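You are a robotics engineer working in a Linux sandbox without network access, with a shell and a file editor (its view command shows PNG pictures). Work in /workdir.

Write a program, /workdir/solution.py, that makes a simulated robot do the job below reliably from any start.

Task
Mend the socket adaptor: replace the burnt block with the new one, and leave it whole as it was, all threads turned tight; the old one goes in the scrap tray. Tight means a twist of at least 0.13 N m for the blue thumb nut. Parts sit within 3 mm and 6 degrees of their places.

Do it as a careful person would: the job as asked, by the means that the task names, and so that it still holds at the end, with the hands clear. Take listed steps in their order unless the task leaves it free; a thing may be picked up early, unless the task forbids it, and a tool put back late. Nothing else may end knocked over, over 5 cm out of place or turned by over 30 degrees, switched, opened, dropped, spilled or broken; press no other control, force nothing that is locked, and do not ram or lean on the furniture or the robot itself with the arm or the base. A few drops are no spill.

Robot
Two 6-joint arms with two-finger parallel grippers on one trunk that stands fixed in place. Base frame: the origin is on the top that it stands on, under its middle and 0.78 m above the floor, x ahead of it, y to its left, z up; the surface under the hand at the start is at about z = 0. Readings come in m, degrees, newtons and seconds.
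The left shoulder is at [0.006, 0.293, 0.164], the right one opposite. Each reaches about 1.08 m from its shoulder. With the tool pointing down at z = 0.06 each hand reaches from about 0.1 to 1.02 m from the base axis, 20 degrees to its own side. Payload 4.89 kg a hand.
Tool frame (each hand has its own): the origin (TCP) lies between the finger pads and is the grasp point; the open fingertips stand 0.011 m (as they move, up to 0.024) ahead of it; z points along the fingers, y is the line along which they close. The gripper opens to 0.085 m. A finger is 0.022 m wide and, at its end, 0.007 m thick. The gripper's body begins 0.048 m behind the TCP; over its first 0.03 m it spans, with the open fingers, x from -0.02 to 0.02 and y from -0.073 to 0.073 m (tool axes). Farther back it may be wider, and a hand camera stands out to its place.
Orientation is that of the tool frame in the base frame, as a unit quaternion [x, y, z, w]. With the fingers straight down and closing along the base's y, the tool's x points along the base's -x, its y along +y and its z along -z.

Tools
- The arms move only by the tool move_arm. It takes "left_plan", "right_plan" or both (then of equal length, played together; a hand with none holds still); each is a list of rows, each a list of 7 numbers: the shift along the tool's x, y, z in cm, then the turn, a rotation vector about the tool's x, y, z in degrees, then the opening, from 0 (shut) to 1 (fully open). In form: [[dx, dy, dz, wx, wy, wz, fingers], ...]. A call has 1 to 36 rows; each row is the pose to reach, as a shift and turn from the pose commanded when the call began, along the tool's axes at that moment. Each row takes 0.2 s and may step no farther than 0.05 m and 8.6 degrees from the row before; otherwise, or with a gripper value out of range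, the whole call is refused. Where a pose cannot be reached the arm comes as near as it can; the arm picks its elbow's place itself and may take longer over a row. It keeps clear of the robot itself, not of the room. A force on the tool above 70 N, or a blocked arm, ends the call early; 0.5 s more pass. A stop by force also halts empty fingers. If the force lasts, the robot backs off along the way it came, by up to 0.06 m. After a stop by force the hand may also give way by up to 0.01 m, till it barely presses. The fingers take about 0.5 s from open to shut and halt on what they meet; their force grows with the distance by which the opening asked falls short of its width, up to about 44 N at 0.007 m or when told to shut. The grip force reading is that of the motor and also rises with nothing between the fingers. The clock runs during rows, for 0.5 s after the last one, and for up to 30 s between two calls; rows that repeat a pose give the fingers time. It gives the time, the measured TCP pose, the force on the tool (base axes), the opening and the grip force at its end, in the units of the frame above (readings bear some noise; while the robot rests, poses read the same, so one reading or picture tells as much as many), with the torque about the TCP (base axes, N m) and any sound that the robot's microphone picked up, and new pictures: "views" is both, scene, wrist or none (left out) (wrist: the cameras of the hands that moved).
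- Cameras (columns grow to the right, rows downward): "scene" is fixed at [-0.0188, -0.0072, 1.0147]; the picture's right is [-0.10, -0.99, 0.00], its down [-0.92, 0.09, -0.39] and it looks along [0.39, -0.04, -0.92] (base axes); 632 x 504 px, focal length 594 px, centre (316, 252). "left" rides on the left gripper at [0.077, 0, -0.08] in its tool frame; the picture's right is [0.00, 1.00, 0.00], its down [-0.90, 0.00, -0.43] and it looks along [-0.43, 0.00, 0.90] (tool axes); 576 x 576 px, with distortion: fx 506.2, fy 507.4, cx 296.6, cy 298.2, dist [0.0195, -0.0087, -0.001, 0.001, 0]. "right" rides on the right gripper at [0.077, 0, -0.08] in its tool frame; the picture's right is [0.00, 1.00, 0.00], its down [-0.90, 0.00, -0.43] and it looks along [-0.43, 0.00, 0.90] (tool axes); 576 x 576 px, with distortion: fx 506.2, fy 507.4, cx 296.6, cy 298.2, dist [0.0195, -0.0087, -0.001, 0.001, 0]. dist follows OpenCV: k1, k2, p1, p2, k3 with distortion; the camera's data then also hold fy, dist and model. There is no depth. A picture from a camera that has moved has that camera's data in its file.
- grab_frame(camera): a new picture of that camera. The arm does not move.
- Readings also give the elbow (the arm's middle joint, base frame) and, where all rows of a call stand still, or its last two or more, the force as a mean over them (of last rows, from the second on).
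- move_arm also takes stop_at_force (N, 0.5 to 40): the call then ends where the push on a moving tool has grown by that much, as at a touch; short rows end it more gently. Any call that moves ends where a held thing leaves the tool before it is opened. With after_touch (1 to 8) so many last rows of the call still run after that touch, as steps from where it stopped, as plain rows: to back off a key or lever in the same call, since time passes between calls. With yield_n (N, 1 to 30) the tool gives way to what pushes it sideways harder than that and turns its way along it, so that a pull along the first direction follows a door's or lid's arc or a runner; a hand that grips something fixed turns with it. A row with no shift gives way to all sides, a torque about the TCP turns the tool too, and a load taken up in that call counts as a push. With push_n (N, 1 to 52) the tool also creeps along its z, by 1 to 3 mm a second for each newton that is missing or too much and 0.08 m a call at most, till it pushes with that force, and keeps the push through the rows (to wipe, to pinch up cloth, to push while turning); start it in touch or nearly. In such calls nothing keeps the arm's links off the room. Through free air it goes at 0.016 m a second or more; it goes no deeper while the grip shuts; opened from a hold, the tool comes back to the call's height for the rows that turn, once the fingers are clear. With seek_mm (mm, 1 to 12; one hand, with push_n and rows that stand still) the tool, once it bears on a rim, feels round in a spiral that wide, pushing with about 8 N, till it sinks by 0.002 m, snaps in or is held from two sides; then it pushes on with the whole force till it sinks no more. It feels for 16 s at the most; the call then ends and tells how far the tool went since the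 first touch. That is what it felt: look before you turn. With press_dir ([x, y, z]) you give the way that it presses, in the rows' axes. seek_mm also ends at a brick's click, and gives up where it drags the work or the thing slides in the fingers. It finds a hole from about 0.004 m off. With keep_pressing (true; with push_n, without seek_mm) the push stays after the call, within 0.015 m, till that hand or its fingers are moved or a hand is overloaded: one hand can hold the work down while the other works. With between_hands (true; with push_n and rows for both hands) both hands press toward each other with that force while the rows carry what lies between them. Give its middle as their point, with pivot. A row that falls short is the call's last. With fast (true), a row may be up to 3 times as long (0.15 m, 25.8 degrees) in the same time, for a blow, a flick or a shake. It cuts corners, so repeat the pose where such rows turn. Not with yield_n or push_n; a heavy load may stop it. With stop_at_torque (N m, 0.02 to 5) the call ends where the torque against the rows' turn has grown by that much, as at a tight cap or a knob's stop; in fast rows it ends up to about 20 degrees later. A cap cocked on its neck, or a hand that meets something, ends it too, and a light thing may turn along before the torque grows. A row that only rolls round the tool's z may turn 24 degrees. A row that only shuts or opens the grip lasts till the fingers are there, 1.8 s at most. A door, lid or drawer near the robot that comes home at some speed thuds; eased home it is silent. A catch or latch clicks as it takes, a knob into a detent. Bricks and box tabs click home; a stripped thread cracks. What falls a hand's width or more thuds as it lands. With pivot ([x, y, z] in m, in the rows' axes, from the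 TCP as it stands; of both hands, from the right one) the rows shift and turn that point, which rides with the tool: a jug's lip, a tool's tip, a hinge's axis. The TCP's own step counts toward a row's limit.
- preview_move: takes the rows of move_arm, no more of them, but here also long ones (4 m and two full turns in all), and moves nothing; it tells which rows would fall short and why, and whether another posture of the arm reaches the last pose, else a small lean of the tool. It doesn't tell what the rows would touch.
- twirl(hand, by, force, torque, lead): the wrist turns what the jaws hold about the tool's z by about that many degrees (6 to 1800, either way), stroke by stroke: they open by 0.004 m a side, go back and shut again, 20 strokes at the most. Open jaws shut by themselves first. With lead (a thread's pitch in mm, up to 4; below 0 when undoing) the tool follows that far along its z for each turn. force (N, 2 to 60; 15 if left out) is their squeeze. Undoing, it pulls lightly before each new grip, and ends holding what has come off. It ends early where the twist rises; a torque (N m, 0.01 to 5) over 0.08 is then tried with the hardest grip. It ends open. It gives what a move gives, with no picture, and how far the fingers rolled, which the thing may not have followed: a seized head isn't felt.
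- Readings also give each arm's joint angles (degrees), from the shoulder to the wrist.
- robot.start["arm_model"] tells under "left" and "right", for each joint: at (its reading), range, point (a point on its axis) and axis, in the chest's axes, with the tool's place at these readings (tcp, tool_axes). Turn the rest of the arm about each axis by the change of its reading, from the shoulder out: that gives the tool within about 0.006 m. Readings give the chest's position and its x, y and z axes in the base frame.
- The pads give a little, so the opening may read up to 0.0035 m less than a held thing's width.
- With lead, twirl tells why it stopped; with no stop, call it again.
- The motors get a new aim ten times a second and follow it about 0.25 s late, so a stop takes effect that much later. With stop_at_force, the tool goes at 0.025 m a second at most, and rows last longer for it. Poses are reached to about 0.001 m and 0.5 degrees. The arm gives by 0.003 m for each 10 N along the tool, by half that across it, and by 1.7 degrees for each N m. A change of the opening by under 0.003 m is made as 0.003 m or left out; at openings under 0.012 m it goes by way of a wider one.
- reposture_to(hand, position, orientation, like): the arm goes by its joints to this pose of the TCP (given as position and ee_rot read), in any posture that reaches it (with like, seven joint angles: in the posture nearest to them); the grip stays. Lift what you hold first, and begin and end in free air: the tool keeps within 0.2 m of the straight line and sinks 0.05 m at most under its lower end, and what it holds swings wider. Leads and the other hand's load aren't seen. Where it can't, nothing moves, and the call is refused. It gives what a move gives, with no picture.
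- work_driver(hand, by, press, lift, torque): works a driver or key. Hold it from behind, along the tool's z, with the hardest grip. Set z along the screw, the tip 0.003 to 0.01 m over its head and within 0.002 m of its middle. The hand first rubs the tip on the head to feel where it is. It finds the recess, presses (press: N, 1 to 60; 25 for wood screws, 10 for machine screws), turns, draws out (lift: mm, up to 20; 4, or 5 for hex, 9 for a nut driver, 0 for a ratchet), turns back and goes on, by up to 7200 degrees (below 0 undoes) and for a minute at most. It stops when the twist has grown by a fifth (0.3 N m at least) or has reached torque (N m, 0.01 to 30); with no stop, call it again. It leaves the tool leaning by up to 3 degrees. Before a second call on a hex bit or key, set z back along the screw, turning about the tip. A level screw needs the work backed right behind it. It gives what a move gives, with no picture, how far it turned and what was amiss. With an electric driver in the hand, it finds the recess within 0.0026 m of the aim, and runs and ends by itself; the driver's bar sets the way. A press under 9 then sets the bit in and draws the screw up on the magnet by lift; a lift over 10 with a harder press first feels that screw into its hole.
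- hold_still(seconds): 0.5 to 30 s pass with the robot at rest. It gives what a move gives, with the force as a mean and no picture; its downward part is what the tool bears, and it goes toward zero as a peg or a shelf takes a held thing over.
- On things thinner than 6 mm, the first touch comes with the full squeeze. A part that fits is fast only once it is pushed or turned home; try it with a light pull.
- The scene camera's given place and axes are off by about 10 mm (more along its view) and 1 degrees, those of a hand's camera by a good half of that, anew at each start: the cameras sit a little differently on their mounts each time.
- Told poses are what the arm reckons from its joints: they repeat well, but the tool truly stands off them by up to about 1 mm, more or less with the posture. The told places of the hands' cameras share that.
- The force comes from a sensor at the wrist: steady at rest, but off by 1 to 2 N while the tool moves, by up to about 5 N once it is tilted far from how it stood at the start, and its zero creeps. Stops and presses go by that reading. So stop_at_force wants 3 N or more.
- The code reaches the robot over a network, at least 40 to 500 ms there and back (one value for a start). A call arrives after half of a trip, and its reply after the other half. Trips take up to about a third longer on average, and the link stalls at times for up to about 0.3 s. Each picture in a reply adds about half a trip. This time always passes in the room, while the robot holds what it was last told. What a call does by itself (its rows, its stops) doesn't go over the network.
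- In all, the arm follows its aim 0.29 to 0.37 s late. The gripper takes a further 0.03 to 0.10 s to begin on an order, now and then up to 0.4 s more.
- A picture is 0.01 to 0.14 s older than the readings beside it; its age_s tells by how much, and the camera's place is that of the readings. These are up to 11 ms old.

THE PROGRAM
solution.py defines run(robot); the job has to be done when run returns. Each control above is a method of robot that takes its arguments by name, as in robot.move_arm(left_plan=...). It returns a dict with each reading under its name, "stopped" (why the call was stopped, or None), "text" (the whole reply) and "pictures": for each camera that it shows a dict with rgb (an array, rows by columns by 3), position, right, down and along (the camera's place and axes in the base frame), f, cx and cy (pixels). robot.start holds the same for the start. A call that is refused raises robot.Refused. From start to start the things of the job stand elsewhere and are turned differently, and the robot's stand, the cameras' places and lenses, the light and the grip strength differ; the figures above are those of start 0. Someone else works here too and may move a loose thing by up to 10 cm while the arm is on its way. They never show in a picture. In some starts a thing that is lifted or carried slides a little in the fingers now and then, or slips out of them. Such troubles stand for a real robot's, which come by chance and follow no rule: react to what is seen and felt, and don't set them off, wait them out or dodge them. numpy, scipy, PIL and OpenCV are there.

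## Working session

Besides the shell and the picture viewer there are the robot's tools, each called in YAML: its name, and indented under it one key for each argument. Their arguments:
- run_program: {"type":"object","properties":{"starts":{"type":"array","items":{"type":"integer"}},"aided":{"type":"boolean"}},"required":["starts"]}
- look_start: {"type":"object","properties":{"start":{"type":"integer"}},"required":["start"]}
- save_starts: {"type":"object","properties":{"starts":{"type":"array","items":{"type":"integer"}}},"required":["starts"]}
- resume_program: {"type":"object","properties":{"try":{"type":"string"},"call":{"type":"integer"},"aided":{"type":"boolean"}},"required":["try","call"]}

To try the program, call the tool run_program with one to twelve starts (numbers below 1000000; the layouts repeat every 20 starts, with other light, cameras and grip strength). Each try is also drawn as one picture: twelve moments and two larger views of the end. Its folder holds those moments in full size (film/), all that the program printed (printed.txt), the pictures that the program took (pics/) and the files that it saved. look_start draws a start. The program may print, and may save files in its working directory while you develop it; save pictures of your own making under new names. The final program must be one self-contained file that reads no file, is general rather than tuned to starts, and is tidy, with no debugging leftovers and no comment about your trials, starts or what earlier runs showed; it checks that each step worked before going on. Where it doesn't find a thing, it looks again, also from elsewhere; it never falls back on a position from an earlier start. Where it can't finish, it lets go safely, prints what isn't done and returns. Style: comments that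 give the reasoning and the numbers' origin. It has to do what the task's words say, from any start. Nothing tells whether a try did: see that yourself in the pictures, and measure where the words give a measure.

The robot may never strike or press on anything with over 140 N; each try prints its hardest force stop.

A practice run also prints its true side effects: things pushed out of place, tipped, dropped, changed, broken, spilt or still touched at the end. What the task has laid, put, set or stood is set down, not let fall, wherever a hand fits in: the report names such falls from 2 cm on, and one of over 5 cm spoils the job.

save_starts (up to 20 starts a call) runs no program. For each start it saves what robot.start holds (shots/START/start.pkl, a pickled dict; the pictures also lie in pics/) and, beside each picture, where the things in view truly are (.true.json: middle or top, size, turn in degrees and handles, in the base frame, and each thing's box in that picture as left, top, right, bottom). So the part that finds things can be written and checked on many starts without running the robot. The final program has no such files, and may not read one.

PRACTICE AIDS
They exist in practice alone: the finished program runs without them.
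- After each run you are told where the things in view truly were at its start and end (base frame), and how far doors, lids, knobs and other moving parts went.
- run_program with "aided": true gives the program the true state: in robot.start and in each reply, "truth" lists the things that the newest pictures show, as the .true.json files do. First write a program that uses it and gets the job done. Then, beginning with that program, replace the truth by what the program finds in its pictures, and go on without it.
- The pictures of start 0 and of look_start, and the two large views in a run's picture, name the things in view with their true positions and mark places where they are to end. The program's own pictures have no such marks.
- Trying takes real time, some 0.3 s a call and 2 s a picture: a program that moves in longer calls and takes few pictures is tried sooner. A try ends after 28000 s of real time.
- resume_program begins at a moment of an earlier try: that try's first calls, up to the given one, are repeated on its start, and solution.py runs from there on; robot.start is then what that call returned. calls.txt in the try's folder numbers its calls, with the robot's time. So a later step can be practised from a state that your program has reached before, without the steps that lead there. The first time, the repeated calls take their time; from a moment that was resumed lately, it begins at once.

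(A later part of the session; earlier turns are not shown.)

```bash
cd /workdir && sed -n 1,430p src/f_job.py
```

```text
# ---------------------------------------------------------------------------------------------
# The bench: where things are, and where there is room
# ---------------------------------------------------------------------------------------------

# How far a pose may be off in a fit (m, rad): level at a known height, level, and lying anyhow.
LEVEL = (0.003, 0.003, 0, 0, 0, 0.05)
UPRIGHT = (0.003, 0.003, 0.005, 0, 0, 0.05)
LOOSE = (0.003, 0.003, 0.005, 0.05, 0.08, 0.05)
TILT_NOISE = 3.5    # degrees; one picture tells a small part's lean no better
GAP = 6 * MM        # between an open finger and the part
PINCH = 4.5 * MM    # the rounded fingertips slide off a part that they overlap by less
TRIES = 8

Grip = namedtuple('Grip', 'tool opening room usable')
Quarter = namedtuple('Quarter', 'start end span after')     # the tool's two poses, and the part's new one


class Part:
    """A loose thing: where it was last seen, and the shape that it showed."""

    def __init__(self, kind, pose=None):
        self.kind, self.shape, self.pose = kind, kind, pose
        self.may_have_fallen = False

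    def shapes(self):
        """All that it may show now."""
        others = [self.kind] + FALLEN.get(self.kind, []) if self.may_have_fallen else []
        return [self.shape] + [shape for shape in others if shape is not self.shape]


class Bench:
    def __init__(self, base, shoulder):
        self.base, self.board = base, None      # the base's rim and the board's top
        self.shoulder = shoulder                # of the idle arm
        self.cover, self.plate, self.burnt = (Part(shape, self.seat(shape)) for shape in (COVER, PLATE, BURNT))
        self.nuts = [Part(NUT, self.seat(NUT, end)) for end in (-1, 1)]
        self.new, self.tray = Part(NEW), Part(TRAY)
        self.parts = [self.cover, self.plate, self.burnt, self.new, self.tray] + self.nuts

    def seat(self, shape, end=0):
        """Where a part belongs on the base; a nut at one end (-1 or 1) of it."""
        return self.base @ flat(end * STUD, 0, TOP[shape])

    def floor(self):
        return self.base.t[2] + BOARD_TOP

    def back(self):
        """The x of the board's far edge. Behind it stands the leaflet, with drawings of the parts."""
        return self.board.at(corners(BOARD.box))[:, 0].max() if self.board else self.base.t[0] + 0.2

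    def on_stud(self, nut):
        x, y, z = self.base.inverse().at(nut.pose.t)
        return np.hypot(abs(x) - STUD, y) < 4 * MM and -3 * MM < z - TOP[NUT] < NUT.height

    def socket_of(self, part):
        """For a nut that stands in a socket of the cover: its pose in the middle there, x toward the other one."""
        for end in (0, 180):
            middle = self.cover.pose @ flat(0, 0, 0, end) @ flat(-SOCKET, 0, NUT.height - WELL)
            x, y, z = part.pose.t - middle.t
            if part.shape.round and np.hypot(x, y) < 12 * MM and abs(z) < 4 * MM:
                return middle
        return None

    def in_tray(self, part):
        x, y, z = self.tray.pose.inverse().at(part.pose.t)
        return abs(x) < TRAY.length / 2 - 10 * MM and abs(y) < TRAY.width / 2 - 10 * MM and z < 4 * MM

    # ----- what a picture shows ------------------------------------------------------------------

    def mistaken(self, view, part, shape, pose):
        """Whether a match is something else: the leaflet's drawing, the part's twin, or the open base."""
        twins = [other.pose for other in self.parts
                 if other is not part and other.pose and other.kind.length == part.kind.length]
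        span = 0.6 * part.kind.width * view.focal[0] / np.linalg.norm(pose.t - view.camera.t)
        return pose.t[0] > self.back() + 0.03 or any(
            np.linalg.norm(view.project(twin.t) - view.project(pose.t)) < span
            for twin in twins + [self.base] * (shape is COVER_BACK))

    def sight(self, view, part, shapes, planes, radius, sweep, by_colour):
        """Whether the part shows one of these shapes in one of these planes; its pose is then renewed."""
        # The rounded rims of nut and tray tell no depth, so they stay in the plane.
        spread = LEVEL if part.kind in (NUT, TRAY) else LOOSE
        matches = []
        for shape in shapes:
            tops = [plane.shifted((shape.height - part.shape.height) * UP) for plane in planes]
            # A plain outline also fits a face with more on it, so the most edges seen beyond chance win.
            matches += [((match.score - 0.5) * len(match.pairs[0][0]), shape, match.pose)
                        for match in find(view, shape, tops, radius, spread, sweep, by_colour)
                        if not self.mistaken(view, part, shape, match.pose)]
        if not matches:
            return False
        _, part.shape, pose = max(matches, key=lambda match: match[0])
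        if spread is LOOSE and pose.tilt < TILT_NOISE:
            pose = fit([view], part.shape, flat(*pose.t, pose.yaw), UPRIGHT, reaches=(3, 2, 2)).pose
        # Both ends look alike. The nearer reading is kept, so that a part goes back as it was.
        before = part.pose or self.base
        part.pose = pose if pose.R[:, 0] @ before.R[:, 0] >= 0 else pose @ flat(0, 0, 0, 180)
        return True

    def near(self, view, part, radius=12 * MM, same_size=False):
        """Whether the picture shows the part about where it was."""
        shapes = [shape for shape in part.shapes() if not same_size or shape.height == part.shape.height]
        # Close to the hand a pale part may be shaded and a nut's top mirrors grey.
        by_colour = part.kind.colour not in (is_pale, is_blue)
        return self.sight(view, part, shapes, [part.pose], radius, 90 if part.may_have_fallen else 10, by_colour)

    def anywhere(self, view, part):
        """Whether the picture shows the part at all, on the bench or on top of the adaptor."""
        camera, height = view.camera, part.shape.height
        ahead = camera.R[:, 2] * (camera.t[2] - self.floor() - height) / -camera.R[2, 2]
        # The picture spans 60 degrees and is slanted, so its middle lies beyond the optical axis.
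        middle = flat(*(camera.t + ahead * [1.1, 1.1, 1]))
        if self.sight(view, part, part.shapes(), [middle], 0.72 * np.linalg.norm(ahead), 90, True):
            return True
        planes = [self.base.shifted((z + height) * UP) for z in np.arange(-10, 50, 11) * MM]
        return part is not self.tray and self.sight(view, part, part.shapes(), planes, 0.09, 90, True)

    def take_stock(self, view, but=None):
        """Renew from a wide picture what lies beside the adaptor."""
        if self.board is None:
            top = self.base.shifted(BOARD_TOP * UP)
            for match in find(view, BOARD, [top, top @ flat(0, 0, 0, 90)], 0.12, LEVEL, sweep=3)[:1]:
                self.board = match.pose
        for part in self.parts:
            if part.pose is None:
                self.anywhere(view, part)
            elif part is not but and part.pose.t[2] < self.base.t[2] and not self.near(view, part):
                self.anywhere(view, part)

    def stud(self, view, end):
        """The tip of a stud. It stands up to 0.9 mm off the middle of its hole in the cover."""
        for match in find(view, COVER, [self.cover.pose], 4 * MM, LEVEL, sweep=2)[:1]:
            self.cover.pose = match.pose
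        both = self.cover.pose.at([[x, 0, STUD_TOP - TOP[COVER]] for x in (STUD, -STUD)])
        hole = min(both, key=lambda point: np.linalg.norm(point - self.seat(NUT, end).t))
        facing = np.degrees(np.arctan2(*(view.camera.t - hole)[1::-1]))
        best = max((fit([view], STUD_TIP, flat(*(hole + offset), facing), (MM, MM, 0, 0, 0, 0), reaches=(2, 2))
                    for offset in ring(0.7 * MM, 6)), key=lambda match: match.score)
        return best.pose.t if best.score > 0.6 and np.linalg.norm(best.pose.t - hole) < 1.5 * MM else hole

    # ----- room ----------------------------------------------------------------------------------

    def obstacles(self, but, margin=0.0):
        """Everything that the hand could meet; loose parts are taken larger by margin."""
        boxes = [Obstacle(self.base.shifted(CRADLE_TOP * UP), *CRADLE)]
        boxes += walls(self.base, BASE.length, BASE.width, 3 * MM)
        boxes += [Obstacle(self.base @ flat(end * STUD, 0, STUD_TOP), 9 * MM, 9 * MM) for end in (1, -1)]
        for part in self.parts:
            if part is not but:
                size = part.shape.length + 2 * margin, part.shape.width + 2 * margin
                boxes += walls(part.pose, *size, 5 * MM + margin) if part is self.tray else [Obstacle(part.pose, *size)]
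        # The leaflet leans away at about 55 degrees, with tall things beside it.
        boxes += [Obstacle(flat(self.back() + behind + 0.5, 0, top), 1.0, 3.0)
                  for behind, top in ((0.025, 0.04), (0.055, 0.08), (0.085, 0.12), (0.11, 0.28))]
        return boxes

    def inside_edge(self, points):
        """How far sets of points stay within the board."""
        return (BOARD.box[1, :2] - abs(self.board.inverse().at(points)[..., :2])).min((-2, -1))

    @staticmethod
    def ways_to_grip(part):
        """The tool's poses for taking a part across its width, each with its distance from the middle."""
        shape = part.shape
        if shape.round:
            ways = [(0.0, yaw) for yaw in range(0, 360, 15)]
        else:
            ways = [(share * shape.length, yaw) for share in (0, 0.15, -0.15, 0.3, -0.3) for yaw in (0, 180)]
        return [(part.pose @ down([shift, 0, tip(shape.width) - shape.depth], yaw), abs(shift)) for shift, yaw in ways]

    def plan_grip(self, part, arm):
        """The plainest grip that leaves the hand room, or else one that gets at least the part's top."""
        shape, obstacles, grips = part.shape, self.obstacles(part), []
        for tool, shift in self.ways_to_grip(part):
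            for gap in (GAP, GAP / 2) if arm.can_turn_to(tool) else ():
                opening = shape.width + 2 * gap
                room, at_top = (clearance((tool @ flat(0, 0, -back)).at(hand_points(opening)), obstacles)
                                for back in (0, shape.depth - PINCH))
                # Room counts up to 8 mm; each millimetre of it is worth 20 mm of grip off the middle.
                merit = min(room, 8 * MM) - shift / 20 - (GAP - gap) / 2 - 1e-6 * abs(arm.roll_to(tool))
                grips.append((room > 0, at_top > 0, merit, Grip(tool, opening, room, at_top > 0)))
        for *_, grip in sorted(grips, key=lambda entry: entry[:3], reverse=True):
            if arm.can_reach(grip.tool):
                return grip
        raise Trouble('the %s is out of reach' % shape.name)

    def plan_drag(self, part, arm):
        """Where the shut fingertips can press on a hemmed-in part, and a short clear way into the open."""
        shape, obstacles = part.shape, self.obstacles(part)
        tools = [part.pose @ down([share * shape.length, 0, tip(0)], yaw)
                 for share in (0, 0.35, -0.35) for yaw in range(0, 360, 90)]
        tool = max(filter(arm.can_reach, tools), default=tools[0],
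                   key=lambda way: min(clearance(way.at(hand_points(0)), obstacles), 4 * MM))
        underside = part.pose.at(shape.underside)
        moving = np.vstack([underside, tool.at(hand_points(0))])
        shifts = np.vstack([ring(distance * MM, 24)[1:] for distance in (20, 40, 70, 110)])[:, None]
        on_the_way = np.min([clearance(moving + shifts * k / 6, obstacles) for k in range(1, 7)], axis=0)
        at_the_end = np.max([clearance(way.at(hand_points(shape.width + 2 * GAP)) + shifts, obstacles)
                             for way, _ in self.ways_to_grip(part)], axis=0)
        merit = (np.minimum(at_the_end, 8 * MM) + 10 * np.minimum(on_the_way, 0.5 * MM)
                 + np.minimum(self.inside_edge(underside + shifts), 0) - np.linalg.norm(shifts[:, 0], axis=1) / 30)
        return tool, shifts[np.argmax(merit), 0]

    def plan_turn(self, part, pose, arm, spare=0.0):
        """How a fallen part at this pose can be given a quarter turn, or None if it cannot there.

        The fingers take it by an upper edge, and it turns about the line that they close on.
        """
        shape, floor, obstacles = part.shape, self.floor(), self.obstacles(part)
        if pose.tilt > 2 * TILT_NOISE or abs(pose.t[2] - shape.height - floor) > 3 * MM:
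            return None
        span, across, yaws = shape.length, shape.width, range(0, 180, 30) if shape.round else [pose.yaw]
        if span > FULL:
            span, across, yaws = across, span, [pose.yaw + 90]
        hand = hand_points(min(FULL, span + 2 * GAP), flanks=True)
        # The camera allows 35 degrees of lean to its side, so the other 55 go to the far side.
        for yaw, (lean, roll) in product(yaws, ((55, 90), (35, -90))):
            # Neither corner of a fingertip, 11 mm from its middle, may reach the board before or after.
            tips = [0, across / 2 - min(across, 26 * MM) + 11 * MM * np.cos(np.radians(lean)),
                    shape.height / 2 - min(shape.height - 1.5 * MM, 26 * MM) + 11 * MM * np.sin(np.radians(lean))]
            hold = Pose(turn(-lean, [1, 0, 0]), tips) @ down(tip(span) * UP, roll)
            start = flat(*pose.t[:2], floor + shape.height / 2, yaw) @ hold
            end = Pose(turn(yaw) @ turn(90, [1, 0, 0]), np.r_[pose.t[:2], floor + across / 2]) @ hold
            after = flat(*pose.t[:2], floor + across, yaw if shape.turned.length == span else yaw - 90)
            # The wrist's joints are 0.06 m thick round their middles.
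            joints = np.vstack([arm.wrist_joints(start), arm.wrist_joints(end)])
            if min(clearance(joints, obstacles), joints[:, 2].min() - floor) < 0.075 + spare:
                continue
            underside = after.at(shape.turned.underside)
            room = clearance(np.vstack([underside, start.at(hand), end.at(hand)]), obstacles)
            if (min(room, self.inside_edge(underside)) > MM + spare
                    and arm.can_reach(down(start.t + 0.1 * UP, start.yaw), start, end)):
                return Quarter(start, end, span, after)
        return None

    def free_place(self, part, grasp, arm):
        """A near place on the board for the held part, with room all round, and room to turn a fallen one."""
        shape, obstacles = part.shape, self.obstacles(part, margin=20 * MM)
        x, y = np.meshgrid(*(np.arange(low, high, 0.01) for low, high in BOARD.box.T[:2]))
        places = self.board.at(np.column_stack([x.ravel(), y.ravel(), np.full(x.size, shape.height)]))
        # The hand comes no nearer than 0.18 m to the idle shoulder; 0.1 m more in case the part is moved.
        carry, apart = (np.linalg.norm((places - point)[:, :2], axis=1) for point in (arm.aim.t, self.shoulder))
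        cost, ways = carry / 30 + np.maximum(0.28 - apart, 0) / 6, []
        for yaw in self.base.yaw + np.arange(0, 360, 45 if shape.turned else 90):
            lying = flat(0, 0, 0, yaw)
            tool, underside = lying @ grasp.inverse(), lying.at(shape.underside)
            points = np.vstack([underside, tool.at(hand_points(shape.width + 2 * GAP))])
            room = np.minimum(clearance(places[:, None] + points, obstacles),
                              2 * self.inside_edge(places[:, None] + underside))
            # Room counts up to 25 mm; beyond that, the shortest carry and the least roll win.
            merit = np.minimum(room, 25 * MM) - cost - 2e-5 * abs(arm.roll_to(tool.shifted(self.base.t)))
            ways += [(merit[k], lying.shifted(places[k])) for k in np.flatnonzero(room > -10 * MM)]
        for _, place in sorted(ways, key=lambda way: -way[0]):
            if ((not shape.turned or self.plan_turn(part, place, arm, spare=5 * MM))
                    and arm.can_reach(place @ grasp.inverse())):
                return place
        raise Trouble('there is no free place for the %s' % shape.name)


# ---------------------------------------------------------------------------------------------
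# The job
# ---------------------------------------------------------------------------------------------

SHOULDER = 0.14                 # how far inward of its arm's foot a shoulder lies
STROKE = 2 * Arm.WRIST - 6      # degrees that a nut is turned in one grip
NUT_OPENING = NUT.width + 10 * MM
# The task asks for 0.13 N m. The twist read just after a step sinks by two fifths as the pads
# creep, so this much leaves 0.13 even at rest, and it is well under the 0.4 at which they slip.
TIGHT = 0.23


class Job:
    def __init__(self, robot):
        self.robot = robot
        self.arm, self.left = Arm(robot, 'right'), Arm(robot, 'left')
        self.mount = np.zeros(6)
        self.bench = None
        self.held = self.grasp = None       # the part in the fingers and its pose in the tool frame

    # ----- looking -------------------------------------------------------------------------------

    def look(self):
        """A picture from the hand. A held part lies in front of the fingers, so then they hide nothing."""
        picture = self.robot.grab_frame(camera='right')['pictures']['right']
        hidden = [] if self.held else [self.arm.pose.at(corners(box)) for box in fingers(self.arm.width)]
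        return View(picture, self.mount, hidden)

    def overviews(self, middle, yaws=(0, 90, 180, -90)):
        """Pictures of about 0.4 m round a point, from one side after the other."""
        for yaw in yaws:
            # 0.36 m up the hand is over everything on the bench.
            goal = down(np.r_[middle[:2], 0.36] + turn(yaw) @ [-0.10, 0, 0], yaw)
            if self.arm.can_reach(goal):
                self.travel(goal, FULL)
                yield self.look()

    def spot_adaptor(self, view, middle, radius):
        """The closed adaptor in a wide picture. The blue nuts tell it from the leaflet's drawing."""
        plane = flat(middle[0], middle[1], BOARD.height - BOARD_TOP + TOP[COVER])   # the table is near z = 0
        for start in candidates(view, SHUT, plane, radius, 90.0, 2 * MM, count=12):
            found = fit([view], SHUT, start, (0.01, 0.01, 0.01, 0.02, 0.02, 0.1))
            nuts = [coloured(view, NUT, found.pose @ flat(end * STUD, 0, 10 * MM)) for end in (1, -1)]
            if found.score > SHUT.least and min(nuts) > 0.4:
                return found.pose
        return None

    def find_adaptor(self):
        """Its rough pose, and a wide picture of the bench round it."""
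        places = [(0.35, 0.0), (0.35, 0.3), (0.35, -0.3)]       # a sweep over the bench within reach
        guess = self.spot_adaptor(View(self.robot.start['pictures']['scene']), (0.4, 0.0), 0.45)
        if guess is not None:
            places.insert(0, guess.t[:2] + [0, -0.03])
        for yaws in ((0,), (90, -90)):
            for place in places:
                for view in self.overviews(place, yaws):
                    pose = self.spot_adaptor(view, place, 0.25)
                    if pose is not None:
                        return flat(*pose.t, pose.yaw % 180), view
        raise Trouble('the adaptor was not found')

    def survey(self):
        """Find the adaptor, measure the camera's mount on it, and find the other things."""
        arm = self.arm
        rough, wide = self.find_adaptor()
        views, matches = [], []
        for yaw, height in ((-180, 0.12), (-90, 0.085), (0, 0.12), (90, 0.085)):
            goal = down(rough.t + height * UP, rough.yaw + yaw)
            if arm.can_reach(goal):
                self.travel(goal, FULL)
                view = self.look()
                for match in find(view, SHUT, [rough], 0.025, (0.01, 0.01, 0.01, 0.03, 0.03, 0.1), sweep=8)[:1]:
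                    views.append(view)
                    matches.append(match)
        if len(views) < 3:
            raise Trouble('the adaptor was not seen clearly from close by')
        self.mount, cover, _ = calibrate(views, matches, np.mean([match.pose.t[2] for match in matches]))

        # A near and a far view tell the camera's tilt from its shift, and fix its roll.
        touch = down(cover.t + tip(0) * UP, arm.aim.yaw)
        arm.go(touch.shifted(28 * MM * UP), 0.0)
        wide.camera = wide.told.nudged(self.mount)
        for view in (wide, self.look()):
            match = fit([view], SHUT, cover, LOOSE, reaches=(6, 4, 3, 2, 2))
            if match.score > SHUT.least:
                views.append(view)
                matches.append(match)

        # Pictures cannot tell the cover's height from the camera's own, so the fingertips feel it.
        # A stop that leaves no push behind was the sensor's noise.
        arm.rest()
        zero = arm.force[2]
        for _ in range(TRIES):
            if not arm.feel(touch.shifted(-20 * MM * UP), force=3.0):
                raise Trouble('the cover was not felt where it was seen')
            arm.go(arm.aim.shifted(-1 * MM * UP))
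            arm.rest()
            if arm.force[2] > zero + 1.0:
                break
        height = arm.pose.t[2] - tip(0)
        arm.go(arm.aim.shifted(20 * MM * UP))
        self.mount, cover, misfit = calibrate(views, matches, height)
        if misfit > 1.0:
            raise Trouble('the pictures of the adaptor do not agree')

        bench = self.bench = Bench(cover.shifted(-TOP[COVER] * UP), self.left.foot - [0, SHOULDER, 0])
        wide.camera = wide.told.nudged(self.mount)
        for view in chain([wide], self.overviews(bench.base.t), self.overviews(bench.base.t + [0, -0.15, 0])):
            bench.take_stock(view)
            if bench.board and bench.new.pose and bench.tray.pose:
                return
        raise Trouble('the board, the new block or the scrap tray was not found')

    def search(self, part):
        """Look for a part from high up, from all sides, round its last place and over the board."""
        part.may_have_fallen = True
        for view in chain(self.overviews(part.pose.t), self.overviews(self.bench.board.t)):
            if self.bench.anywhere(view, part):
                return
        raise Trouble('the %s was not found' % part.shape.name)

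    def take_stock(self):
        """After an unlooked-for touch: something else may have been moved into the way."""
        self.bench.take_stock(next(self.overviews(self.bench.board.t)), but=self.held)

    def locate(self, part):
        """Look at a part from above, searching if it has gone."""
        bench = self.bench
        for _ in range(TRIES):
            grip = bench.plan_grip(part, self.arm)
            self.travel(down(self.above(grip.tool.t), grip.tool.yaw), grip.opening)
            view = self.look()
            if bench.near(view, part):
                if part.kind is not NUT or self.range_nut(part, view):
                    return
            elif not bench.anywhere(view, part):
                self.search(part)
        raise Trouble('the %s could not be made out from close by' % part.shape.name)

    def range_nut(self, nut, first):
        """A nut's height takes a second picture, a quarter turn from the first."""
        bench, shape, rays = self.bench, nut.shape, [(first.camera.t, nut.pose.t)]
        self.arm.roll(np.copysign(90, self.arm.wrist), free=True)
        second = self.look()
        if not bench.near(second, nut, radius=20 * MM) or nut.shape.height != shape.height:
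            return False
        x, y, z = triangulate(rays + [(second.camera.t, nut.pose.t)])
        # That is good to about a millimetre; the cover, its sockets and the board are known better.
        cover = bench.seat(COVER).t[2]
        for known in np.array([cover, cover - WELL, bench.floor()]) + shape.height:
            z = known if -3 * MM < z - known < 1.5 * MM else z
        nut.pose = flat(x, y, z, nut.pose.yaw)
        return True

    def side_view(self, side=-1):
        """A picture across the adaptor that shows it from end to end."""
        base = self.bench.base
        self.travel(down(base.at([0, side * 0.02, 0.12]), base.yaw + side * 90), FULL)
        return self.look()

    def measure_base(self):
        """Look at the open base, which has a millimetre of play in its stand. Gives the picture."""
        for side in (-1, 1):
            view = self.side_view(side)
            for match in find(view, BASE, [self.bench.base], 6 * MM, LEVEL, sweep=3)[:1]:
                self.bench.base = match.pose
                return view
        raise Trouble('the base was not seen clearly')
```

```bash
cd /workdir && sed -n 431,860p src/f_job.py
```

```text
    # ----- taking and setting down ---------------------------------------------------------------

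    def above(self, point):
        """The point over this one at which hand and load clear every part, and a nut on a stud, by 12 mm."""
        hanging = tip(0)
        if self.held:
            hanging = max(hanging, self.grasp.at(corners(self.held.shape.box))[:, 2].max())
        tops = [part.pose.t[2] for part in self.bench.parts if part.pose and part is not self.held]
        return np.r_[point[:2], max(point[2], max(self.bench.seat(NUT).t[2] + THREAD, *tops) + 12 * MM + hanging)]

    def rise(self, height=0.0):
        """Straight up, out of reach of the adaptor and at least to this height. A leaning hand comes upright."""
        arm = self.arm
        height = max(height, self.above(arm.aim.t)[2]) if self.bench else height
        if arm.aim.t[2] < height - MM:
            arm.go(Pose(arm.aim.R, np.r_[arm.aim.t[:2], height]), step=25 * MM)
        if arm.aim.tilt > 20:
            arm.go(down(arm.aim.t, arm.aim.yaw))

    def travel(self, goal, opening=None):
        """Up and across to a pose in free air. The fingers stay shut on what they hold."""
        self.rise(goal.t[2])
        self.arm.go(goal, None if self.held else opening)

    def hover(self, tool, opening=None):
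        self.travel(Pose(tool.R, self.above(tool.t)), opening)

    def pick(self, part):
        """Take a part, wherever and however it lies, and lift it clear, upright and well in the fingers."""
        for _ in range(2 * TRIES):
            self.locate(part)
            quarter = part.shape.turned and self.bench.plan_turn(part, part.pose, self.arm)
            if quarter:
                self.turn_over(part, quarter)
            elif self.take_from_socket(part) if self.bench.socket_of(part) else self.take(part):
                if part.shape is part.kind and tip(part.shape.width) - self.grasp.t[2] > 0.7 * part.shape.depth:
                    return
                self.park(part)
        raise Trouble('the %s could not be taken' % part.shape.name)

    def take(self, part):
        """One try at a part that has just been seen. Tells whether it is lifted."""
        arm, bench = self.arm, self.bench
        grip = bench.plan_grip(part, arm)
        if not grip.usable:
            self.drag(part, *bench.plan_drag(part, arm))
            return False
        # The fingers come in along their own line, feeling their way. Short of room, they go till they touch.
        ready = grip.tool @ flat(0, 0, -25 * MM)
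        self.hover(ready, grip.opening)
        if (grip.tool.tilt > 1 and arm.feel(ready)) or arm.feel(grip.tool):
            if np.linalg.norm(arm.pose.t - grip.tool.t) > (part.shape.depth - PINCH + MM if grip.room < 0 else 2.5 * MM):
                self.take_stock()
                return False
            arm.move(arm.aim @ flat(0, 0, tip(grip.opening) - tip(part.shape.width)))
        # The part may have been moved while the hand was on its way.
        aimed = part.pose
        if (not bench.near(self.look(), part, 5 * MM, same_size=True)
                or np.linalg.norm((part.pose.t - aimed.t)[:2]) > 2.5 * MM):
            return False
        if not (self.undo(part) if part.shape is NUT and bench.on_stud(part) else self.shut_on(part.shape.width)):
            return False
        # The fingers have squared and centred it.
        seen = arm.pose.inverse() @ part.pose
        self.hold(part, down([seen.t[0], 0, seen.t[2]], 0 if part.shape.round else 180 * round(seen.yaw / 180)))
        self.rise()
        return True

    def shut_on(self, width):
        """Shut the fingers; they have a part if they stop at its width (the pads give 3.5 mm)."""
        opening = self.arm.opening
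        self.arm.grip(0.0)
        if -4 * MM < self.arm.width - width < 2 * MM:
            return True
        self.arm.grip(opening)
        return False

    def hold(self, part, grasp):
        self.arm.held_width, self.held, self.grasp = self.arm.width, part, grasp
        part.may_have_fallen = False

    def lean_in(self, tool, opening, width):
        """Come down with the hand leaning, and shut. Tells whether the fingers have something of this width."""
        self.hover(down(tool.t, tool.yaw), opening)
        self.hover(tool)
        self.arm.feel(tool, force=3.0)
        return self.arm.pose.t[2] < tool.t[2] + 2.5 * MM and self.shut_on(width)

    def take_from_socket(self, nut):
        """A nut stands only 2 mm out of a socket. Once it is in the middle, the fingers' corners fit in beside it."""
        arm, bench = self.arm, self.bench
        bench.near(self.look(), bench.cover, 4 * MM)
        middle = bench.socket_of(nut)
        if middle is None:
            return False
        shift = (middle.t - nut.pose.t) * [1, 1, 0]
        if np.linalg.norm(shift) > 2.7 * MM:
            self.drag(nut, down(nut.pose.t + tip(0) * UP, arm.aim.yaw), 1.2 * shift)    # the pads lag behind
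            return False
        # Leaning by 35 degrees, the lower corners come 6 mm under the rim, 1.5 mm from the middle.
        tips = middle @ Pose(turn(35, [0, 1, 0]), np.array([-7.5, 0, -1.7]) * MM)
        tools = (tips @ down(tip(NUT.width) * UP, yaw) for yaw in (0, 180))
        tool = next((way for way in tools if arm.can_reach(down(way.t + 0.03 * UP, way.yaw), way)), None)
        if tool is None or not self.lean_in(tool, NUT.width + 3 * MM, NUT.width):
            return False
        # With the hand upright again it hangs aslant, as low as a level nut held by its top 2.5 mm.
        self.hold(nut, down((tip(NUT.width) - 2.5 * MM) * UP, 0))
        self.rise()
        return True

    def turn_over(self, part, quarter):
        """Give a fallen part a quarter turn. Which face that brings up is seen afterwards."""
        arm, (start, end, span, after) = self.arm, quarter
        if self.lean_in(start, min(FULL, span + 2 * GAP), span):
            self.hold(part, start.inverse() @ part.pose)
            swing = np.hypot(*self.grasp.at(corners(part.shape.box)).T[::2]).max()
            for tool in (start, end):
                arm.go(Pose(tool.R, np.r_[tool.t[:2], self.bench.floor() + swing + 15 * MM]), step=20 * MM)
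            arm.feel(end.shifted(-5 * MM * UP), force=3.0)
            self.let_go()
            part.shape, part.pose, part.may_have_fallen = part.shape.turned, after, True
        self.rise()

    def drag(self, part, tool, shift):
        """Draw a part along with the shut fingertips: they grip its top better than its underside grips."""
        self.hover(tool, 0.0)
        self.arm.feel(tool.shifted(-4 * MM * UP))
        self.arm.move(self.arm.aim, rest=4, push_n=6.0)
        self.arm.move(self.arm.aim.shifted(shift), step=3 * MM, push_n=6.0)
        part.pose = part.pose.shifted(shift)
        self.rise()

    def check_grasp(self, view):
        """Measure how the part lies in the fingers now. Tells whether it is level enough to be fitted."""
        shape, tool = self.held.shape, self.arm.pose
        expected = tool @ self.grasp
        if shape.round:
            matches = find(view, shape, [expected], 8 * MM, (0.003, 0.001, 0, 0, 0.1, 0), by_colour=False)
            if not matches:
                return False
            # The picture gives a line of sight. A nut slides downward, so it is taken to have kept its x.
            eye, seen = tool.inverse().at([view.camera.t, matches[0].pose.t])
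            self.grasp = down(eye + (seen - eye) * (self.grasp.t[0] - eye[0]) / (seen[0] - eye[0]), 0)
            return matches[0].pose.tilt < 2 * TILT_NOISE
        planes = [expected.shifted(-slid * UP) for slid in (0, 5 * MM)]
        self.held.pose = expected
        if not self.bench.sight(view, self.held, [shape], planes, 12 * MM, 4, False):
            return False
        self.grasp = tool.inverse() @ self.held.pose
        return self.held.pose.tilt < TILT_NOISE

    def let_go(self):
        arm, part = self.arm, self.held
        part.pose = flat(*arm.pose.at(self.grasp.t), (arm.pose @ self.grasp).yaw)
        span = [part.shape.length, part.shape.width, part.shape.height][np.argmax(abs(self.grasp.R[1]))]
        arm.grip(min(FULL, span + 2 * GAP))
        self.held = None

    def set_down(self, pose):
        """Lower the held part until it stands at pose and let go, unless something is in the way."""
        arm = self.arm
        self.hover(pose @ self.grasp.inverse())
        known = self.check_grasp(self.look())
        tool = Pose(arm.aim.R, pose.t - arm.aim.R @ self.grasp.t)
        # 15 mm further down covers the step from the board to the table. A slide on the way makes
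        # a part touch a few millimetres early; the lowest thing that could be in the way is 8 mm high.
        arm.feel(tool.shifted(-15 * MM * UP), force=3.0)
        if arm.pose.t[2] > tool.t[2] + 2 * MM:
            known = self.check_grasp(self.look())
        if known and arm.pose.at(self.grasp.t)[2] > pose.t[2] + 5 * MM:
            return False
        self.let_go()
        self.rise()
        return True

    def park(self, part):
        """Set the held part aside on the board."""
        for _ in range(TRIES):
            if self.set_down(self.bench.free_place(part, self.grasp, self.arm)):
                part.pose = flat(*part.pose.t[:2], self.bench.floor() + part.shape.height, part.pose.yaw)
                return True
            self.take_stock()
        raise Trouble('the %s could not be set down' % part.shape.name)

    def carry(self, part, put):
        """Take a part and put it somewhere; start afresh if it slips or does not go there."""
        for _ in range(TRIES):
            try:
                if self.held is not part:
                    self.pick(part)
                if put(part):
                    return
            except Slipped:
                print('The %s slipped out of the fingers.' % part.shape.name)
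                below = self.arm.pose @ self.grasp
                part.shape, self.held = part.kind, None
                part.pose = flat(*below.t[:2], self.bench.floor() + part.shape.height, below.yaw)
            part.may_have_fallen = True
        raise Trouble('the %s could not be put in its place' % part.shape.name)

    def reachable(self, pose):
        """The pose for the held part, or the same end for end if the wrist cannot turn to it."""
        return pose if self.arm.can_turn_to(pose @ self.grasp.inverse()) else pose @ flat(0, 0, 0, 180)

    # ----- block, plate and cover ----------------------------------------------------------------

    def scrap(self, part):
        """Set the held part down in the middle of the tray, which is looked at again on the way."""
        bench, tray = self.bench, self.bench.tray
        inside = flat(0, 0, TRAY_FLOOR - TRAY.height + part.shape.height)
        # From 155 mm up and 40 mm to one side, the block in the fingers hides little of the tray.
        self.hover(self.reachable(tray.pose @ inside) @ self.grasp.inverse() @ flat(-0.04, 0, -0.155))
        view = self.look()
        if not (bench.near(view, tray) or bench.anywhere(view, tray)):
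            self.search(tray)
        if not self.set_down(self.reachable(tray.pose @ inside)):
            return False
        self.travel(self.arm.aim, FULL)
        view = self.look()
        return bench.near(view, tray) and bench.near(view, part) and bench.in_tray(part)

    def put_on(self, part):
        """Lower the held block, plate or cover over its pegs. Tells whether it is seated."""
        arm, seat = self.arm, self.reachable(self.bench.seat(part.shape))
        # The pegs' tips forgive a little over a millimetre, so a ring that wide is tried after a miss.
        for offset in ring(1.2 * MM, 4):
            self.hover(seat @ self.grasp.inverse())
            if not self.check_grasp(self.look()):
                break
            tool = (seat @ self.grasp.inverse()).shifted(offset)
            arm.go(Pose(tool.R, self.above(tool.t) - 8 * MM * UP))
            arm.feel(tool.shifted(-4 * MM * UP), force=5.0)
            # On top of its pegs a part stands at least 7 mm too high.
            if arm.pose.t[2] < tool.t[2] + 4.5 * MM:
                self.let_go()
                return self.is_seated(part)
        self.park(part)
        self.measure_base()
        return False

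    def is_seated(self, part):
        """Look from the side whether a part lies level and fully down in its place."""
        bench = self.bench
        view = self.side_view() if part is bench.cover else self.measure_base()
        part.pose = bench.seat(part.shape)
        if not bench.near(view, part):
            return False
        # The task allows 3 mm and 6 degrees; the holes' play alone makes up 1 mm.
        off = bench.seat(part.shape).inverse() @ part.pose
        if np.hypot(*off.t[:2]) > 2.7 * MM or abs(off.t[2]) > 2.5 * MM or off.tilt > 0.1 or abs(off.yaw) > 4:
            return False
        part.pose = part.pose.shifted(-off.t[2] * UP)
        return True

    # ----- the nuts ------------------------------------------------------------------------------

    def wind(self, nut, wrist):
        """Open a little, come level with the nut and roll to this angle of the wrist, for a new stroke."""
        arm = self.arm
        arm.grip(NUT_OPENING)
        roll = arm.wrist - wrist
        arm.move(down(nut.pose.t + (tip(NUT.width) - NUT.depth) * UP, arm.aim.yaw + roll), roll=roll, free=True)

    def undo(self, nut):
        """Turn a nut off its thread. Tells whether it is free, and in the fingers."""
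        arm, free = self.arm, self.bench.seat(NUT).t[2] + THREAD
        for _ in range(2 * int(THREAD / PITCH * 360 / STROKE)):
            lead = PITCH * STROKE / 360
            last = nut.pose.t[2] + lead > free - 0.3 * MM
            self.wind(nut, STROKE / 2)
            if last:
                arm.rest()
            zero = arm.force[2]
            if not self.shut_on(NUT.width):
                return False
            rise = np.clip(free + 0.5 * MM - nut.pose.t[2], 0, lead)
            arm.roll(STROKE, rise)
            nut.pose = nut.pose.shifted(rise * UP)
            if last:
                # A nut that still holds would lift the adaptor, which weighs 2 N.
                arm.move(arm.aim.shifted(3 * MM * UP))
                arm.rest()
                if arm.force[2] > zero - 1.0:
                    nut.pose = nut.pose.shifted(3 * MM * UP)
                    return True
                arm.move(arm.aim.shifted(-3 * MM * UP))
        raise Trouble('a nut does not come off')

    def start_nut(self, nut, end):
        """Set the held nut on a stud and turn it until it has sunk to the thread."""
        arm, bench = self.arm, self.bench
        level = bench.seat(NUT).t[2] + THREAD
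        for offset in ring(1.2 * MM, 4):
            place = bench.seat(NUT, end).t
            yaw = arm.aim.yaw + arm.wrist_at(down(place, 0), 0) + 120   # leaves the wrist room to turn
            # 8 mm higher than need be, the nut does not hide the stud's tip.
            self.travel(down(self.above(place) + 8 * MM * UP, yaw))
            view = self.look()
            if not self.check_grasp(view):
                break
            tool = flat(*(bench.stud(view, end) + offset)[:2], level, yaw) @ self.grasp.inverse()
            arm.go(tool.shifted(14 * MM * UP))
            arm.feel(tool.shifted(-1 * MM * UP))
            # The nut's bore finds the stud's chamfer as it turns under a light push.
            arm.roll(-140, push_n=3.0)
            self.check_grasp(self.look())
            # On the stud's tip a nut stands 5 mm too high.
            if arm.pose.at(self.grasp.t)[2] < level + 2.5 * MM:
                self.let_go()
                nut.pose = flat(*nut.pose.t[:2], level)
                return True
            arm.roll(170)       # back, so that no thread can be holding when the hand rises
        self.park(nut)
        return False

    def run_down(self, nut):
        """Turn a started nut down and tighten it. Tells whether it came tight on the cover."""
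        arm, lowest = self.arm, self.bench.seat(NUT).t[2]
        if not self.bench.near(self.look(), nut, 4 * MM):
            return False
        for _ in range(2 * int(THREAD / PITCH * 360 / STROKE)):
            self.wind(nut, -STROKE / 2)
            if not self.shut_on(NUT.width):
                return False
            before, left = arm.wrist, nut.pose.t[2] - lowest
            sink = min(PITCH * STROKE / 360, left)
            # A stop comes 0.3 s late and the twist grows by 0.009 N m a degree, so the last turns are slow.
            stopped = arm.roll(-STROKE, -sink, rate=23.0 if left - sink > 1.2 * MM else 6.0, stop_at_torque=0.1)
            nut.pose = nut.pose.shifted(-sink * (arm.wrist - before) / STROKE * UP)
            if stopped and self.tighten(nut):
                arm.grip(NUT_OPENING)
                # A nut that binds with turns still to go is cocked on its thread.
                return nut.pose.t[2] < lowest + 1.5 * MM
        arm.grip(NUT_OPENING)
        return False

    def tighten(self, nut):
        """Turn in small steps, reading the twist after each. Tells whether the nut came tight."""
        arm = self.arm
        self.wind(nut, min(arm.wrist, 40.0))
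        arm.rest()
        zero, twists, turned = arm.moment[2], [0.0], 0.0
        arm.grip(0.0)
        while twists[-1] < TIGHT and turned < (110 if twists[-1] > 0.08 else 60):
            step = 7.0 if twists[-1] < 0.13 else 3.0
            arm.move(down(arm.aim.t, arm.aim.yaw - step), rest=2)
            twists.append(arm.moment[2] - zero)
            turned += step
        # Weak fingers may slip before TIGHT; a steady 0.18 N m is still well over what is asked.
        tight = twists[-1] >= TIGHT or np.median(twists[-5:]) > 0.18
        if tight:
            print('A nut was tightened with %.2f N m.' % max(twists))
        return tight

    # ----- the whole -----------------------------------------------------------------------------

    def clear_left_arm(self):
        """The left hand starts over the work. It waits above the right wrist, ahead of its shoulder.

        Swung further out, the arm would bring its shoulder forward into the right hand's way.
        """
        left = self.left
        left.go(Pose(left.aim.R, np.r_[left.aim.t[:2], 0.45]))
        left.go(Pose(left.aim.R, np.r_[left.foot[:2] + [0.36, -0.11], 0.62]))

    def inspect(self):
        """A last look: the adaptor is whole, and the burnt block is still in the tray."""
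        bench = self.bench
        view = self.side_view()
        if not all(bench.near(view, part, 4 * MM) for part in [bench.cover] + bench.nuts):
            view = self.side_view(1)
            if not all(bench.near(view, part, 4 * MM) for part in [bench.cover] + bench.nuts):
                raise Trouble('the cover and its nuts are not seen in their places')
        self.take_stock()
        if not bench.in_tray(bench.burnt):
            self.carry(bench.burnt, self.scrap)

    def steps(self):
        """The work in its order, as (what, how)."""
        bench = self.bench

        def nut_on(end):
            return lambda nut: self.start_nut(nut, end) and self.run_down(nut)

        return [('take off the first nut', partial(self.carry, bench.nuts[0], self.park)),
                ('take off the second nut', partial(self.carry, bench.nuts[1], self.park)),
                ('take off the cover', partial(self.carry, bench.cover, self.park)),
                ('take off the guard plate', partial(self.carry, bench.plate, self.park)),
                ('put the burnt block in the tray', partial(self.carry, bench.burnt, self.scrap)),
                ('measure the open base', self.measure_base),
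                ('put in the new block', partial(self.carry, bench.new, self.put_on)),
                ('put back the guard plate', partial(self.carry, bench.plate, self.put_on)),
                ('put back the cover', partial(self.carry, bench.cover, self.put_on)),
                ('put on and tighten the first nut', partial(self.carry, bench.nuts[0], nut_on(-1))),
                ('put on and tighten the second nut', partial(self.carry, bench.nuts[1], nut_on(1))),
                ('check the result', self.inspect)]

    def withdraw(self):
        """Leave nothing in the fingers, and take the hand up out of the way."""
        with suppress(Trouble, Slipped, self.robot.Refused):
            if self.held:
                self.park(self.held)
        with suppress(Trouble, Slipped, self.robot.Refused):
            if self.held:       # with no free place, it is let go once it stands on whatever is underneath
                if self.arm.feel(Pose(self.arm.aim.R, np.r_[self.arm.aim.t[:2], self.bench.floor()]), force=3.0):
                    self.let_go()
            elif self.arm.opening == 0:
                self.arm.grip(min(FULL, self.arm.width + 2 * GAP))
        with suppress(Trouble, Slipped, self.robot.Refused):
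            self.rise(0.3)


def run(robot):
    job, todo = Job(robot), [('the whole job', None)]
    try:
        job.clear_left_arm()
        job.survey()
        todo = job.steps()
        while todo:
            todo[0][1]()
            todo.pop(0)
        print('The adaptor is mended and the burnt block is in the scrap tray.')
    except (Trouble, robot.Refused) as trouble:
        print('Stopped, because %s. Not done: %s.' % (trouble, '; '.join(what for what, _ in todo)))
    job.withdraw()
```

```bash
cd /workdir && ls runs | tail -12 && cat src/z_debug.py && cat dev/exp_stage.py && cat dev/exp_drop.py
```

```text
019_start111
019_start112
019_start114
019_start115
020_start121
020_start122
021_start123
021_start124
022_start125
022_start126
023_start127
023_start133

# ---- development only ----
import pickle as _pk, traceback as _tb, time as _time
class _Spy:
    def __init__(s, robot):
        s._r=robot; s.start=robot.start; s.Refused=robot.Refused; s.n=0; s.t0=_time.time(); s.truth=robot.start.get('truth'); s.last=robot.start; s.job=None; s.log=[]; s.f=open('log.txt','w')
    def say(s,*a):
        print(*a,file=s.f,flush=True)
    def __getattr__(s,name):
        fn=getattr(s._r,name)
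        def call(**kw):
            r=fn(**kw)
            if name=='preview_move':
                if 'fall short' in r['text']: s.say('   ?? preview',r['text'][:150])
                return r
            s.n+=1
            if name=='grab_frame':
                s.truth=r.get('truth'); j=s.job; cam=kw['camera']; pic=dict(r['pictures'][cam]); pic['png']=cv2.imencode('.png',pic.pop('rgb'))[1]
                _pk.dump({'pic':pic,'p':j.arm.pose.t,'q':Rotation.from_matrix(j.arm.pose.R).as_quat(),'width':j.arm.width,'truth':s.truth,'mount':j.mount,'held':j.held and j.held.shape.name,
                          'base':j.bench and (j.bench.base.R,j.bench.base.t),'grasp':j.grasp and (j.grasp.R,j.grasp.t)},open('p%03d.pkl'%s.n,'wb'))
                s.say(s.n,'PIC',' '.join('%s%s y%d t%d;'%(t['name'].split()[-2][:3]+t['name'].split()[-1][:3],np.round(np.array(t['centre'])*1000).astype(int).tolist(),t['yaw'],t['tilt']) for t in (s.truth or []) if 'centre' in t and any(k in t['name'] for k in('block','adaptor','nut','plate','tray'))))
            else:
                s.last=r; h='left' if 'left_plan' in kw else 'right'
                R=Pose(Rotation.from_quat(r[h+'_ee_rot']).as_matrix(),r[h+'_position'])
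                extra=[l for l in r['text'].split('\n') if not l.startswith(('left','right','chest','clock','stopped'))]
                s.say(s.n,'%.0fs'%r['clock'],'[%.0f]'%(_time.time()-s.t0),name[:4],len(kw.get(h+'_plan',[])),{k:v for k,v in kw.items() if 'plan' not in k} or '',np.round(R.t*1000,1).tolist(),'y%.1f t%.1f'%(R.yaw,R.tilt),'w%.1f'%(r[h+'_grip_width']*1000),'F',list(r[h+'_wrist_force']),'Mz',r[h+'_moment'][2],'j7',r[h+'_joint angles'][6],('STOP '+r['stopped'][:200].replace('stopped in row','row').replace('(right hand): the ','').replace('force on the tool changed by as much as was asked','touch').split('; the')[0]) if r['stopped'] else '',extra or '')
            return r
        return call
def _nm(x): return [k for k,v in globals().items() if v is x][0]
def _fmt(x):
    if isinstance(x,Pose): return '%s y%.1f t%.1f'%(np.round(x.t*1000,1).tolist(),x.yaw,x.tilt)
    if isinstance(x,Part): return '<'+_nm(x.shape)+' '+(_fmt(x.pose) if x.pose else '')+'>'
    if isinstance(x,Quarter): return 'Quarter '+_fmt(x.start)+' '+_fmt(x.end)
    if isinstance(x,Shape): return _nm(x)
    if isinstance(x,Grip): return 'Grip '+_fmt(x.tool)+' op%.0f room%.1f'%(x.opening*1000,x.room*1000)
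    if isinstance(x,Found): return '%s s%.2f v%.2f'%(_fmt(x.pose),x.score,x.seen)
    if isinstance(x,View): return 'view'
    if isinstance(x,(list,tuple)): return '['+', '.join(_fmt(y) for y in x[:2])+']'
    if isinstance(x,(bool,np.bool_,type(None),int,float,str)): return str(x)
    if isinstance(x,np.ndarray): return str(np.round(x,4).tolist())
    return ''
_run=run
_SPY=[None]
def _trace(owner,name,args=True):
    get=(lambda: owner[name]) if isinstance(owner,dict) else (lambda: getattr(owner,name))
    fn=get()
    def w(*a,**k):
        t0=_time.process_time()
        try: r=fn(*a,**k)
        except Exception as e:
            _SPY[0].say('   !!',name,repr(e)); raise
        dt=_time.process_time()-t0
        if name=='plan_turn' and (k or len(a)>4) and not r: return r
        _SPY[0].say('   >>',name,' '.join(_fmt(x) for x in a if isinstance(x,(Part,Shape))),'->',_fmt(r),('grasp '+_fmt(a[0].grasp)) if name in('check_grasp','hold') and a[0].grasp else _fmt(a[1].pose) if name=='range_nut' else '','(%.1fs)'%dt if dt>1.5 and name in('find','free_place','plan_grip','plan_drag','anywhere') else '')
        return r
    if isinstance(owner,dict): owner[name]=w
    else: setattr(owner,name,w)
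for _n in ('find','calibrate'): _trace(globals(),_n)
for _n in ('spot_adaptor','plan_grip','free_place','hold','check_grasp','put_on','is_seated','scrap','start_nut','tighten','search','pick','undo','run_down','range_nut','drag','plan_drag','stud','take_stock','anywhere','set_down','inspect','take','take_from_socket','lean_in','turn_over','plan_turn','near','locate'):
    for _c in (Job,Bench):
        if hasattr(_c,_n): _trace(_c,_n)
_init=Job.__init__
def _init2(self,robot):
    robot.job=self; _init(self,robot)
Job.__init__=_init2
def run(robot):
    spy=_SPY[0]=_Spy(robot)
    try: _run(spy)
    except Exception: print(_tb.format_exc()[-1500:])
    print('calls',spy.n,'clock',spy.last['clock'],'wall %.0f'%(_time.time()-spy.t0),'began',_time.strftime('%H:%M:%S',_time.gmtime(spy.t0)))

# ---- staged tumbles (development only) ----
import copy as _copy, random as _rnd
def _truth(job,key):
    return ' '.join('%s t%d;'%(np.round(np.array(t['centre'])*1000).astype(int).tolist(),t['tilt']) for t in _SPY[0].truth or [] if key in t['name'] and 'centre' in t)
def _stage(job,part,turned,fake=None):
    global FAKE
    FAKE=fake or _copy.copy(part.shape); FAKE.turned=turned; part.shape=FAKE; part.may_have_fallen=False
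    for _ in range(5):
        job.locate(part); q=job.bench.plan_turn(part,part.pose,job.arm)
        if q:
            job.turn_over(part,q)
            if part.shape is turned: return
        elif job.take(part): job.park(part)
    raise Trouble('staging failed')
_to=Job.turn_over
def _to2(self,part,q):
    a=_nm(part.shape); _to(self,part,q); print('  turn',a,'->',_nm(part.shape),'call',_SPY[0].n)
Job.turn_over=_to2
def _exp(robot):
    _rnd.seed()
    job=Job(robot); job.clear_left_arm(); job.survey(); b=job.bench; steps=job.steps()
    def recover(part,key):
        part.may_have_fallen=True
        job.carry(part,job.park); job.locate(part); print('recovered',_nm(part.shape),_truth(job,key),'call',_SPY[0].n)
    def well():
        job.pick(b.nuts[0]); off=turn(_rnd.uniform(0,360))@[_rnd.uniform(0,7)*MM,0,0]
        job.hover(flat(*b.cover.pose.at([-0.022,0,0.002]+off),0)@job.grasp.inverse()); job.check_grasp(job.look())
        job.arm.feel(flat(*b.cover.pose.at([-0.022,0,0.009]+off),0)@job.grasp.inverse(),force=3.0); job.let_go(); job.rise()
        b.nuts[0].pose=flat(*b.cover.pose.at([-0.022,0,0.002]+off)); print('well off',np.round(off*1000,1))
        recover(b.nuts[0],'nut')
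    def nut():
        if b.on_stud(b.nuts[0]): steps[0][1]()
        _stage(job,b.nuts[0],NUT_SIDE); recover(b.nuts[0],'nut')
    def new(): _stage(job,b.new,NEW_SIDE); recover(b.new,'new b')
    def off():
        for k in (0,1):
            if b.on_stud(b.nuts[k]): steps[k][1]()
        if b.cover.pose.t[2]>0.08 and b.cover.shape is COVER: steps[2][1]()
    def cover(): off(); _stage(job,b.cover,COVER_END); recover(b.cover,'cover')
    def coverside():
        off(); _stage(job,b.cover,COVER_END)
        b.cover.pose=b.cover.pose@flat(0,0,0,90); f=Shape('cover',(33,58,135),is_pale,[np.hstack([r[:,[1,0,2]],r[:,[4,3,5]]]) for r in flank(58)],depth=20)
        _stage(job,b.cover,COVER_SIDE,f); recover(b.cover,'cover')
    def rest():
        off()
        for what,how in steps[3:]: how()
        print('job done')
    for name in TESTS:
        try: locals()[name]()
        except (Trouble,Slipped) as e:
            print('TROUBLE',name,repr(e),'call',_SPY[0].n); job.withdraw()
    job.withdraw()
_run=_exp

# ---- synthetic drops (development only) ----
import random as _rnd
_DROP={'fuse':None,'n':0,'want':None,'count':{}}
_old_getattr=_Spy.__getattr__
def _ga(s,name):
    call=_old_getattr(s,name)
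    if name!='move_arm': return call
    def c(**kw):
        f=_DROP['fuse']
        if f is None or not s.job.held or 'right_plan' not in kw or 'stop_at_force' in kw or 'push_n' in kw or kw['right_plan'][-1][6]>0:
            if not s.job or not s.job.held or 'stop_at_force' in kw: _DROP['fuse']=None
            return call(**kw)
        rows=[list(r) for r in kw['right_plan']]
        if f>=len(rows):
            _DROP['fuse']=f-len(rows); return call(**kw)
        for r in rows[f:]: r[6]=min(1,(s.job.held.shape.width+0.02)/FULL)
        rows=rows[:f+3]
        call(right_plan=rows); r=dict(call(right_plan=[[0]*7])); r['stopped']='held thing left the tool (synthetic)'
        _DROP['fuse']=None; _DROP['n']+=1; nm=s.job.held.shape.name; _DROP['count'][nm]=_DROP['count'].get(nm,0)+1
        _DROP['last']=(nm,np.round(np.array(r['right_position'])*1000).astype(int).tolist())
        return r
    return c
_Spy.__getattr__=_ga
_hold=Job.hold
def _hold2(self,part):
    _hold(self,part)
    nm=part.shape.name
    if not getattr(self,'no_drop',False) and _DROP['want'](nm,_DROP['count'].get(nm,0),self): _DROP['fuse']=_rnd.randint(2,10)
Job.hold=_hold2
_KEY={'thumb nut':'nut','cover':'cover','guard plate':'plate','burnt block':'burnt','new block':'new b'}
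def _report(job):
    nm,at=_DROP.pop('last')
    job.arm.rest()
    seen={}
    for v in job.overviews(job.bench.base.t,(0,90)):
        for t in _SPY[0].truth or []:
            if _KEY[nm] in t['name'] and 'centre' in t: seen[tuple(np.round((np.array(t['centre'])-[*job.bench.base.t[:2],0])*1000/5).astype(int)*5)]=(t['yaw'],t['tilt'])
    b=np.round(job.bench.base.t*1000).astype(int)
    print('DROP',nm,'p%d'%_SPY[0].n,'from',[at[0]-b[0],at[1]-b[1],at[2]],'->',' '.join('%d,%d,%d y%d t%d;'%(*k,*v) for k,v in seen.items()))
_pick=Job.pick
def _pick2(self,part):
    if 'last' in _DROP: _report(self)
    _pick(self,part)
Job.pick=_pick2
def _exp(robot):
    _rnd.seed(); mode=_rnd.choice(MODES)
    print('mode',mode)
    _DROP['want']=lambda nm,n,job: nm in mode and n<mode[nm] and _rnd.random()<0.8
    job=Job(robot); job.clear_left_arm(); job.survey()
    for what,how in job.steps()[:STEPS]:
        try: how()
        except Trouble as e:
            print('TROUBLE',what,e)
            if job.held or not any(k in what for k in ('nut','burnt')): break
    job.withdraw()
_run=_exp
```

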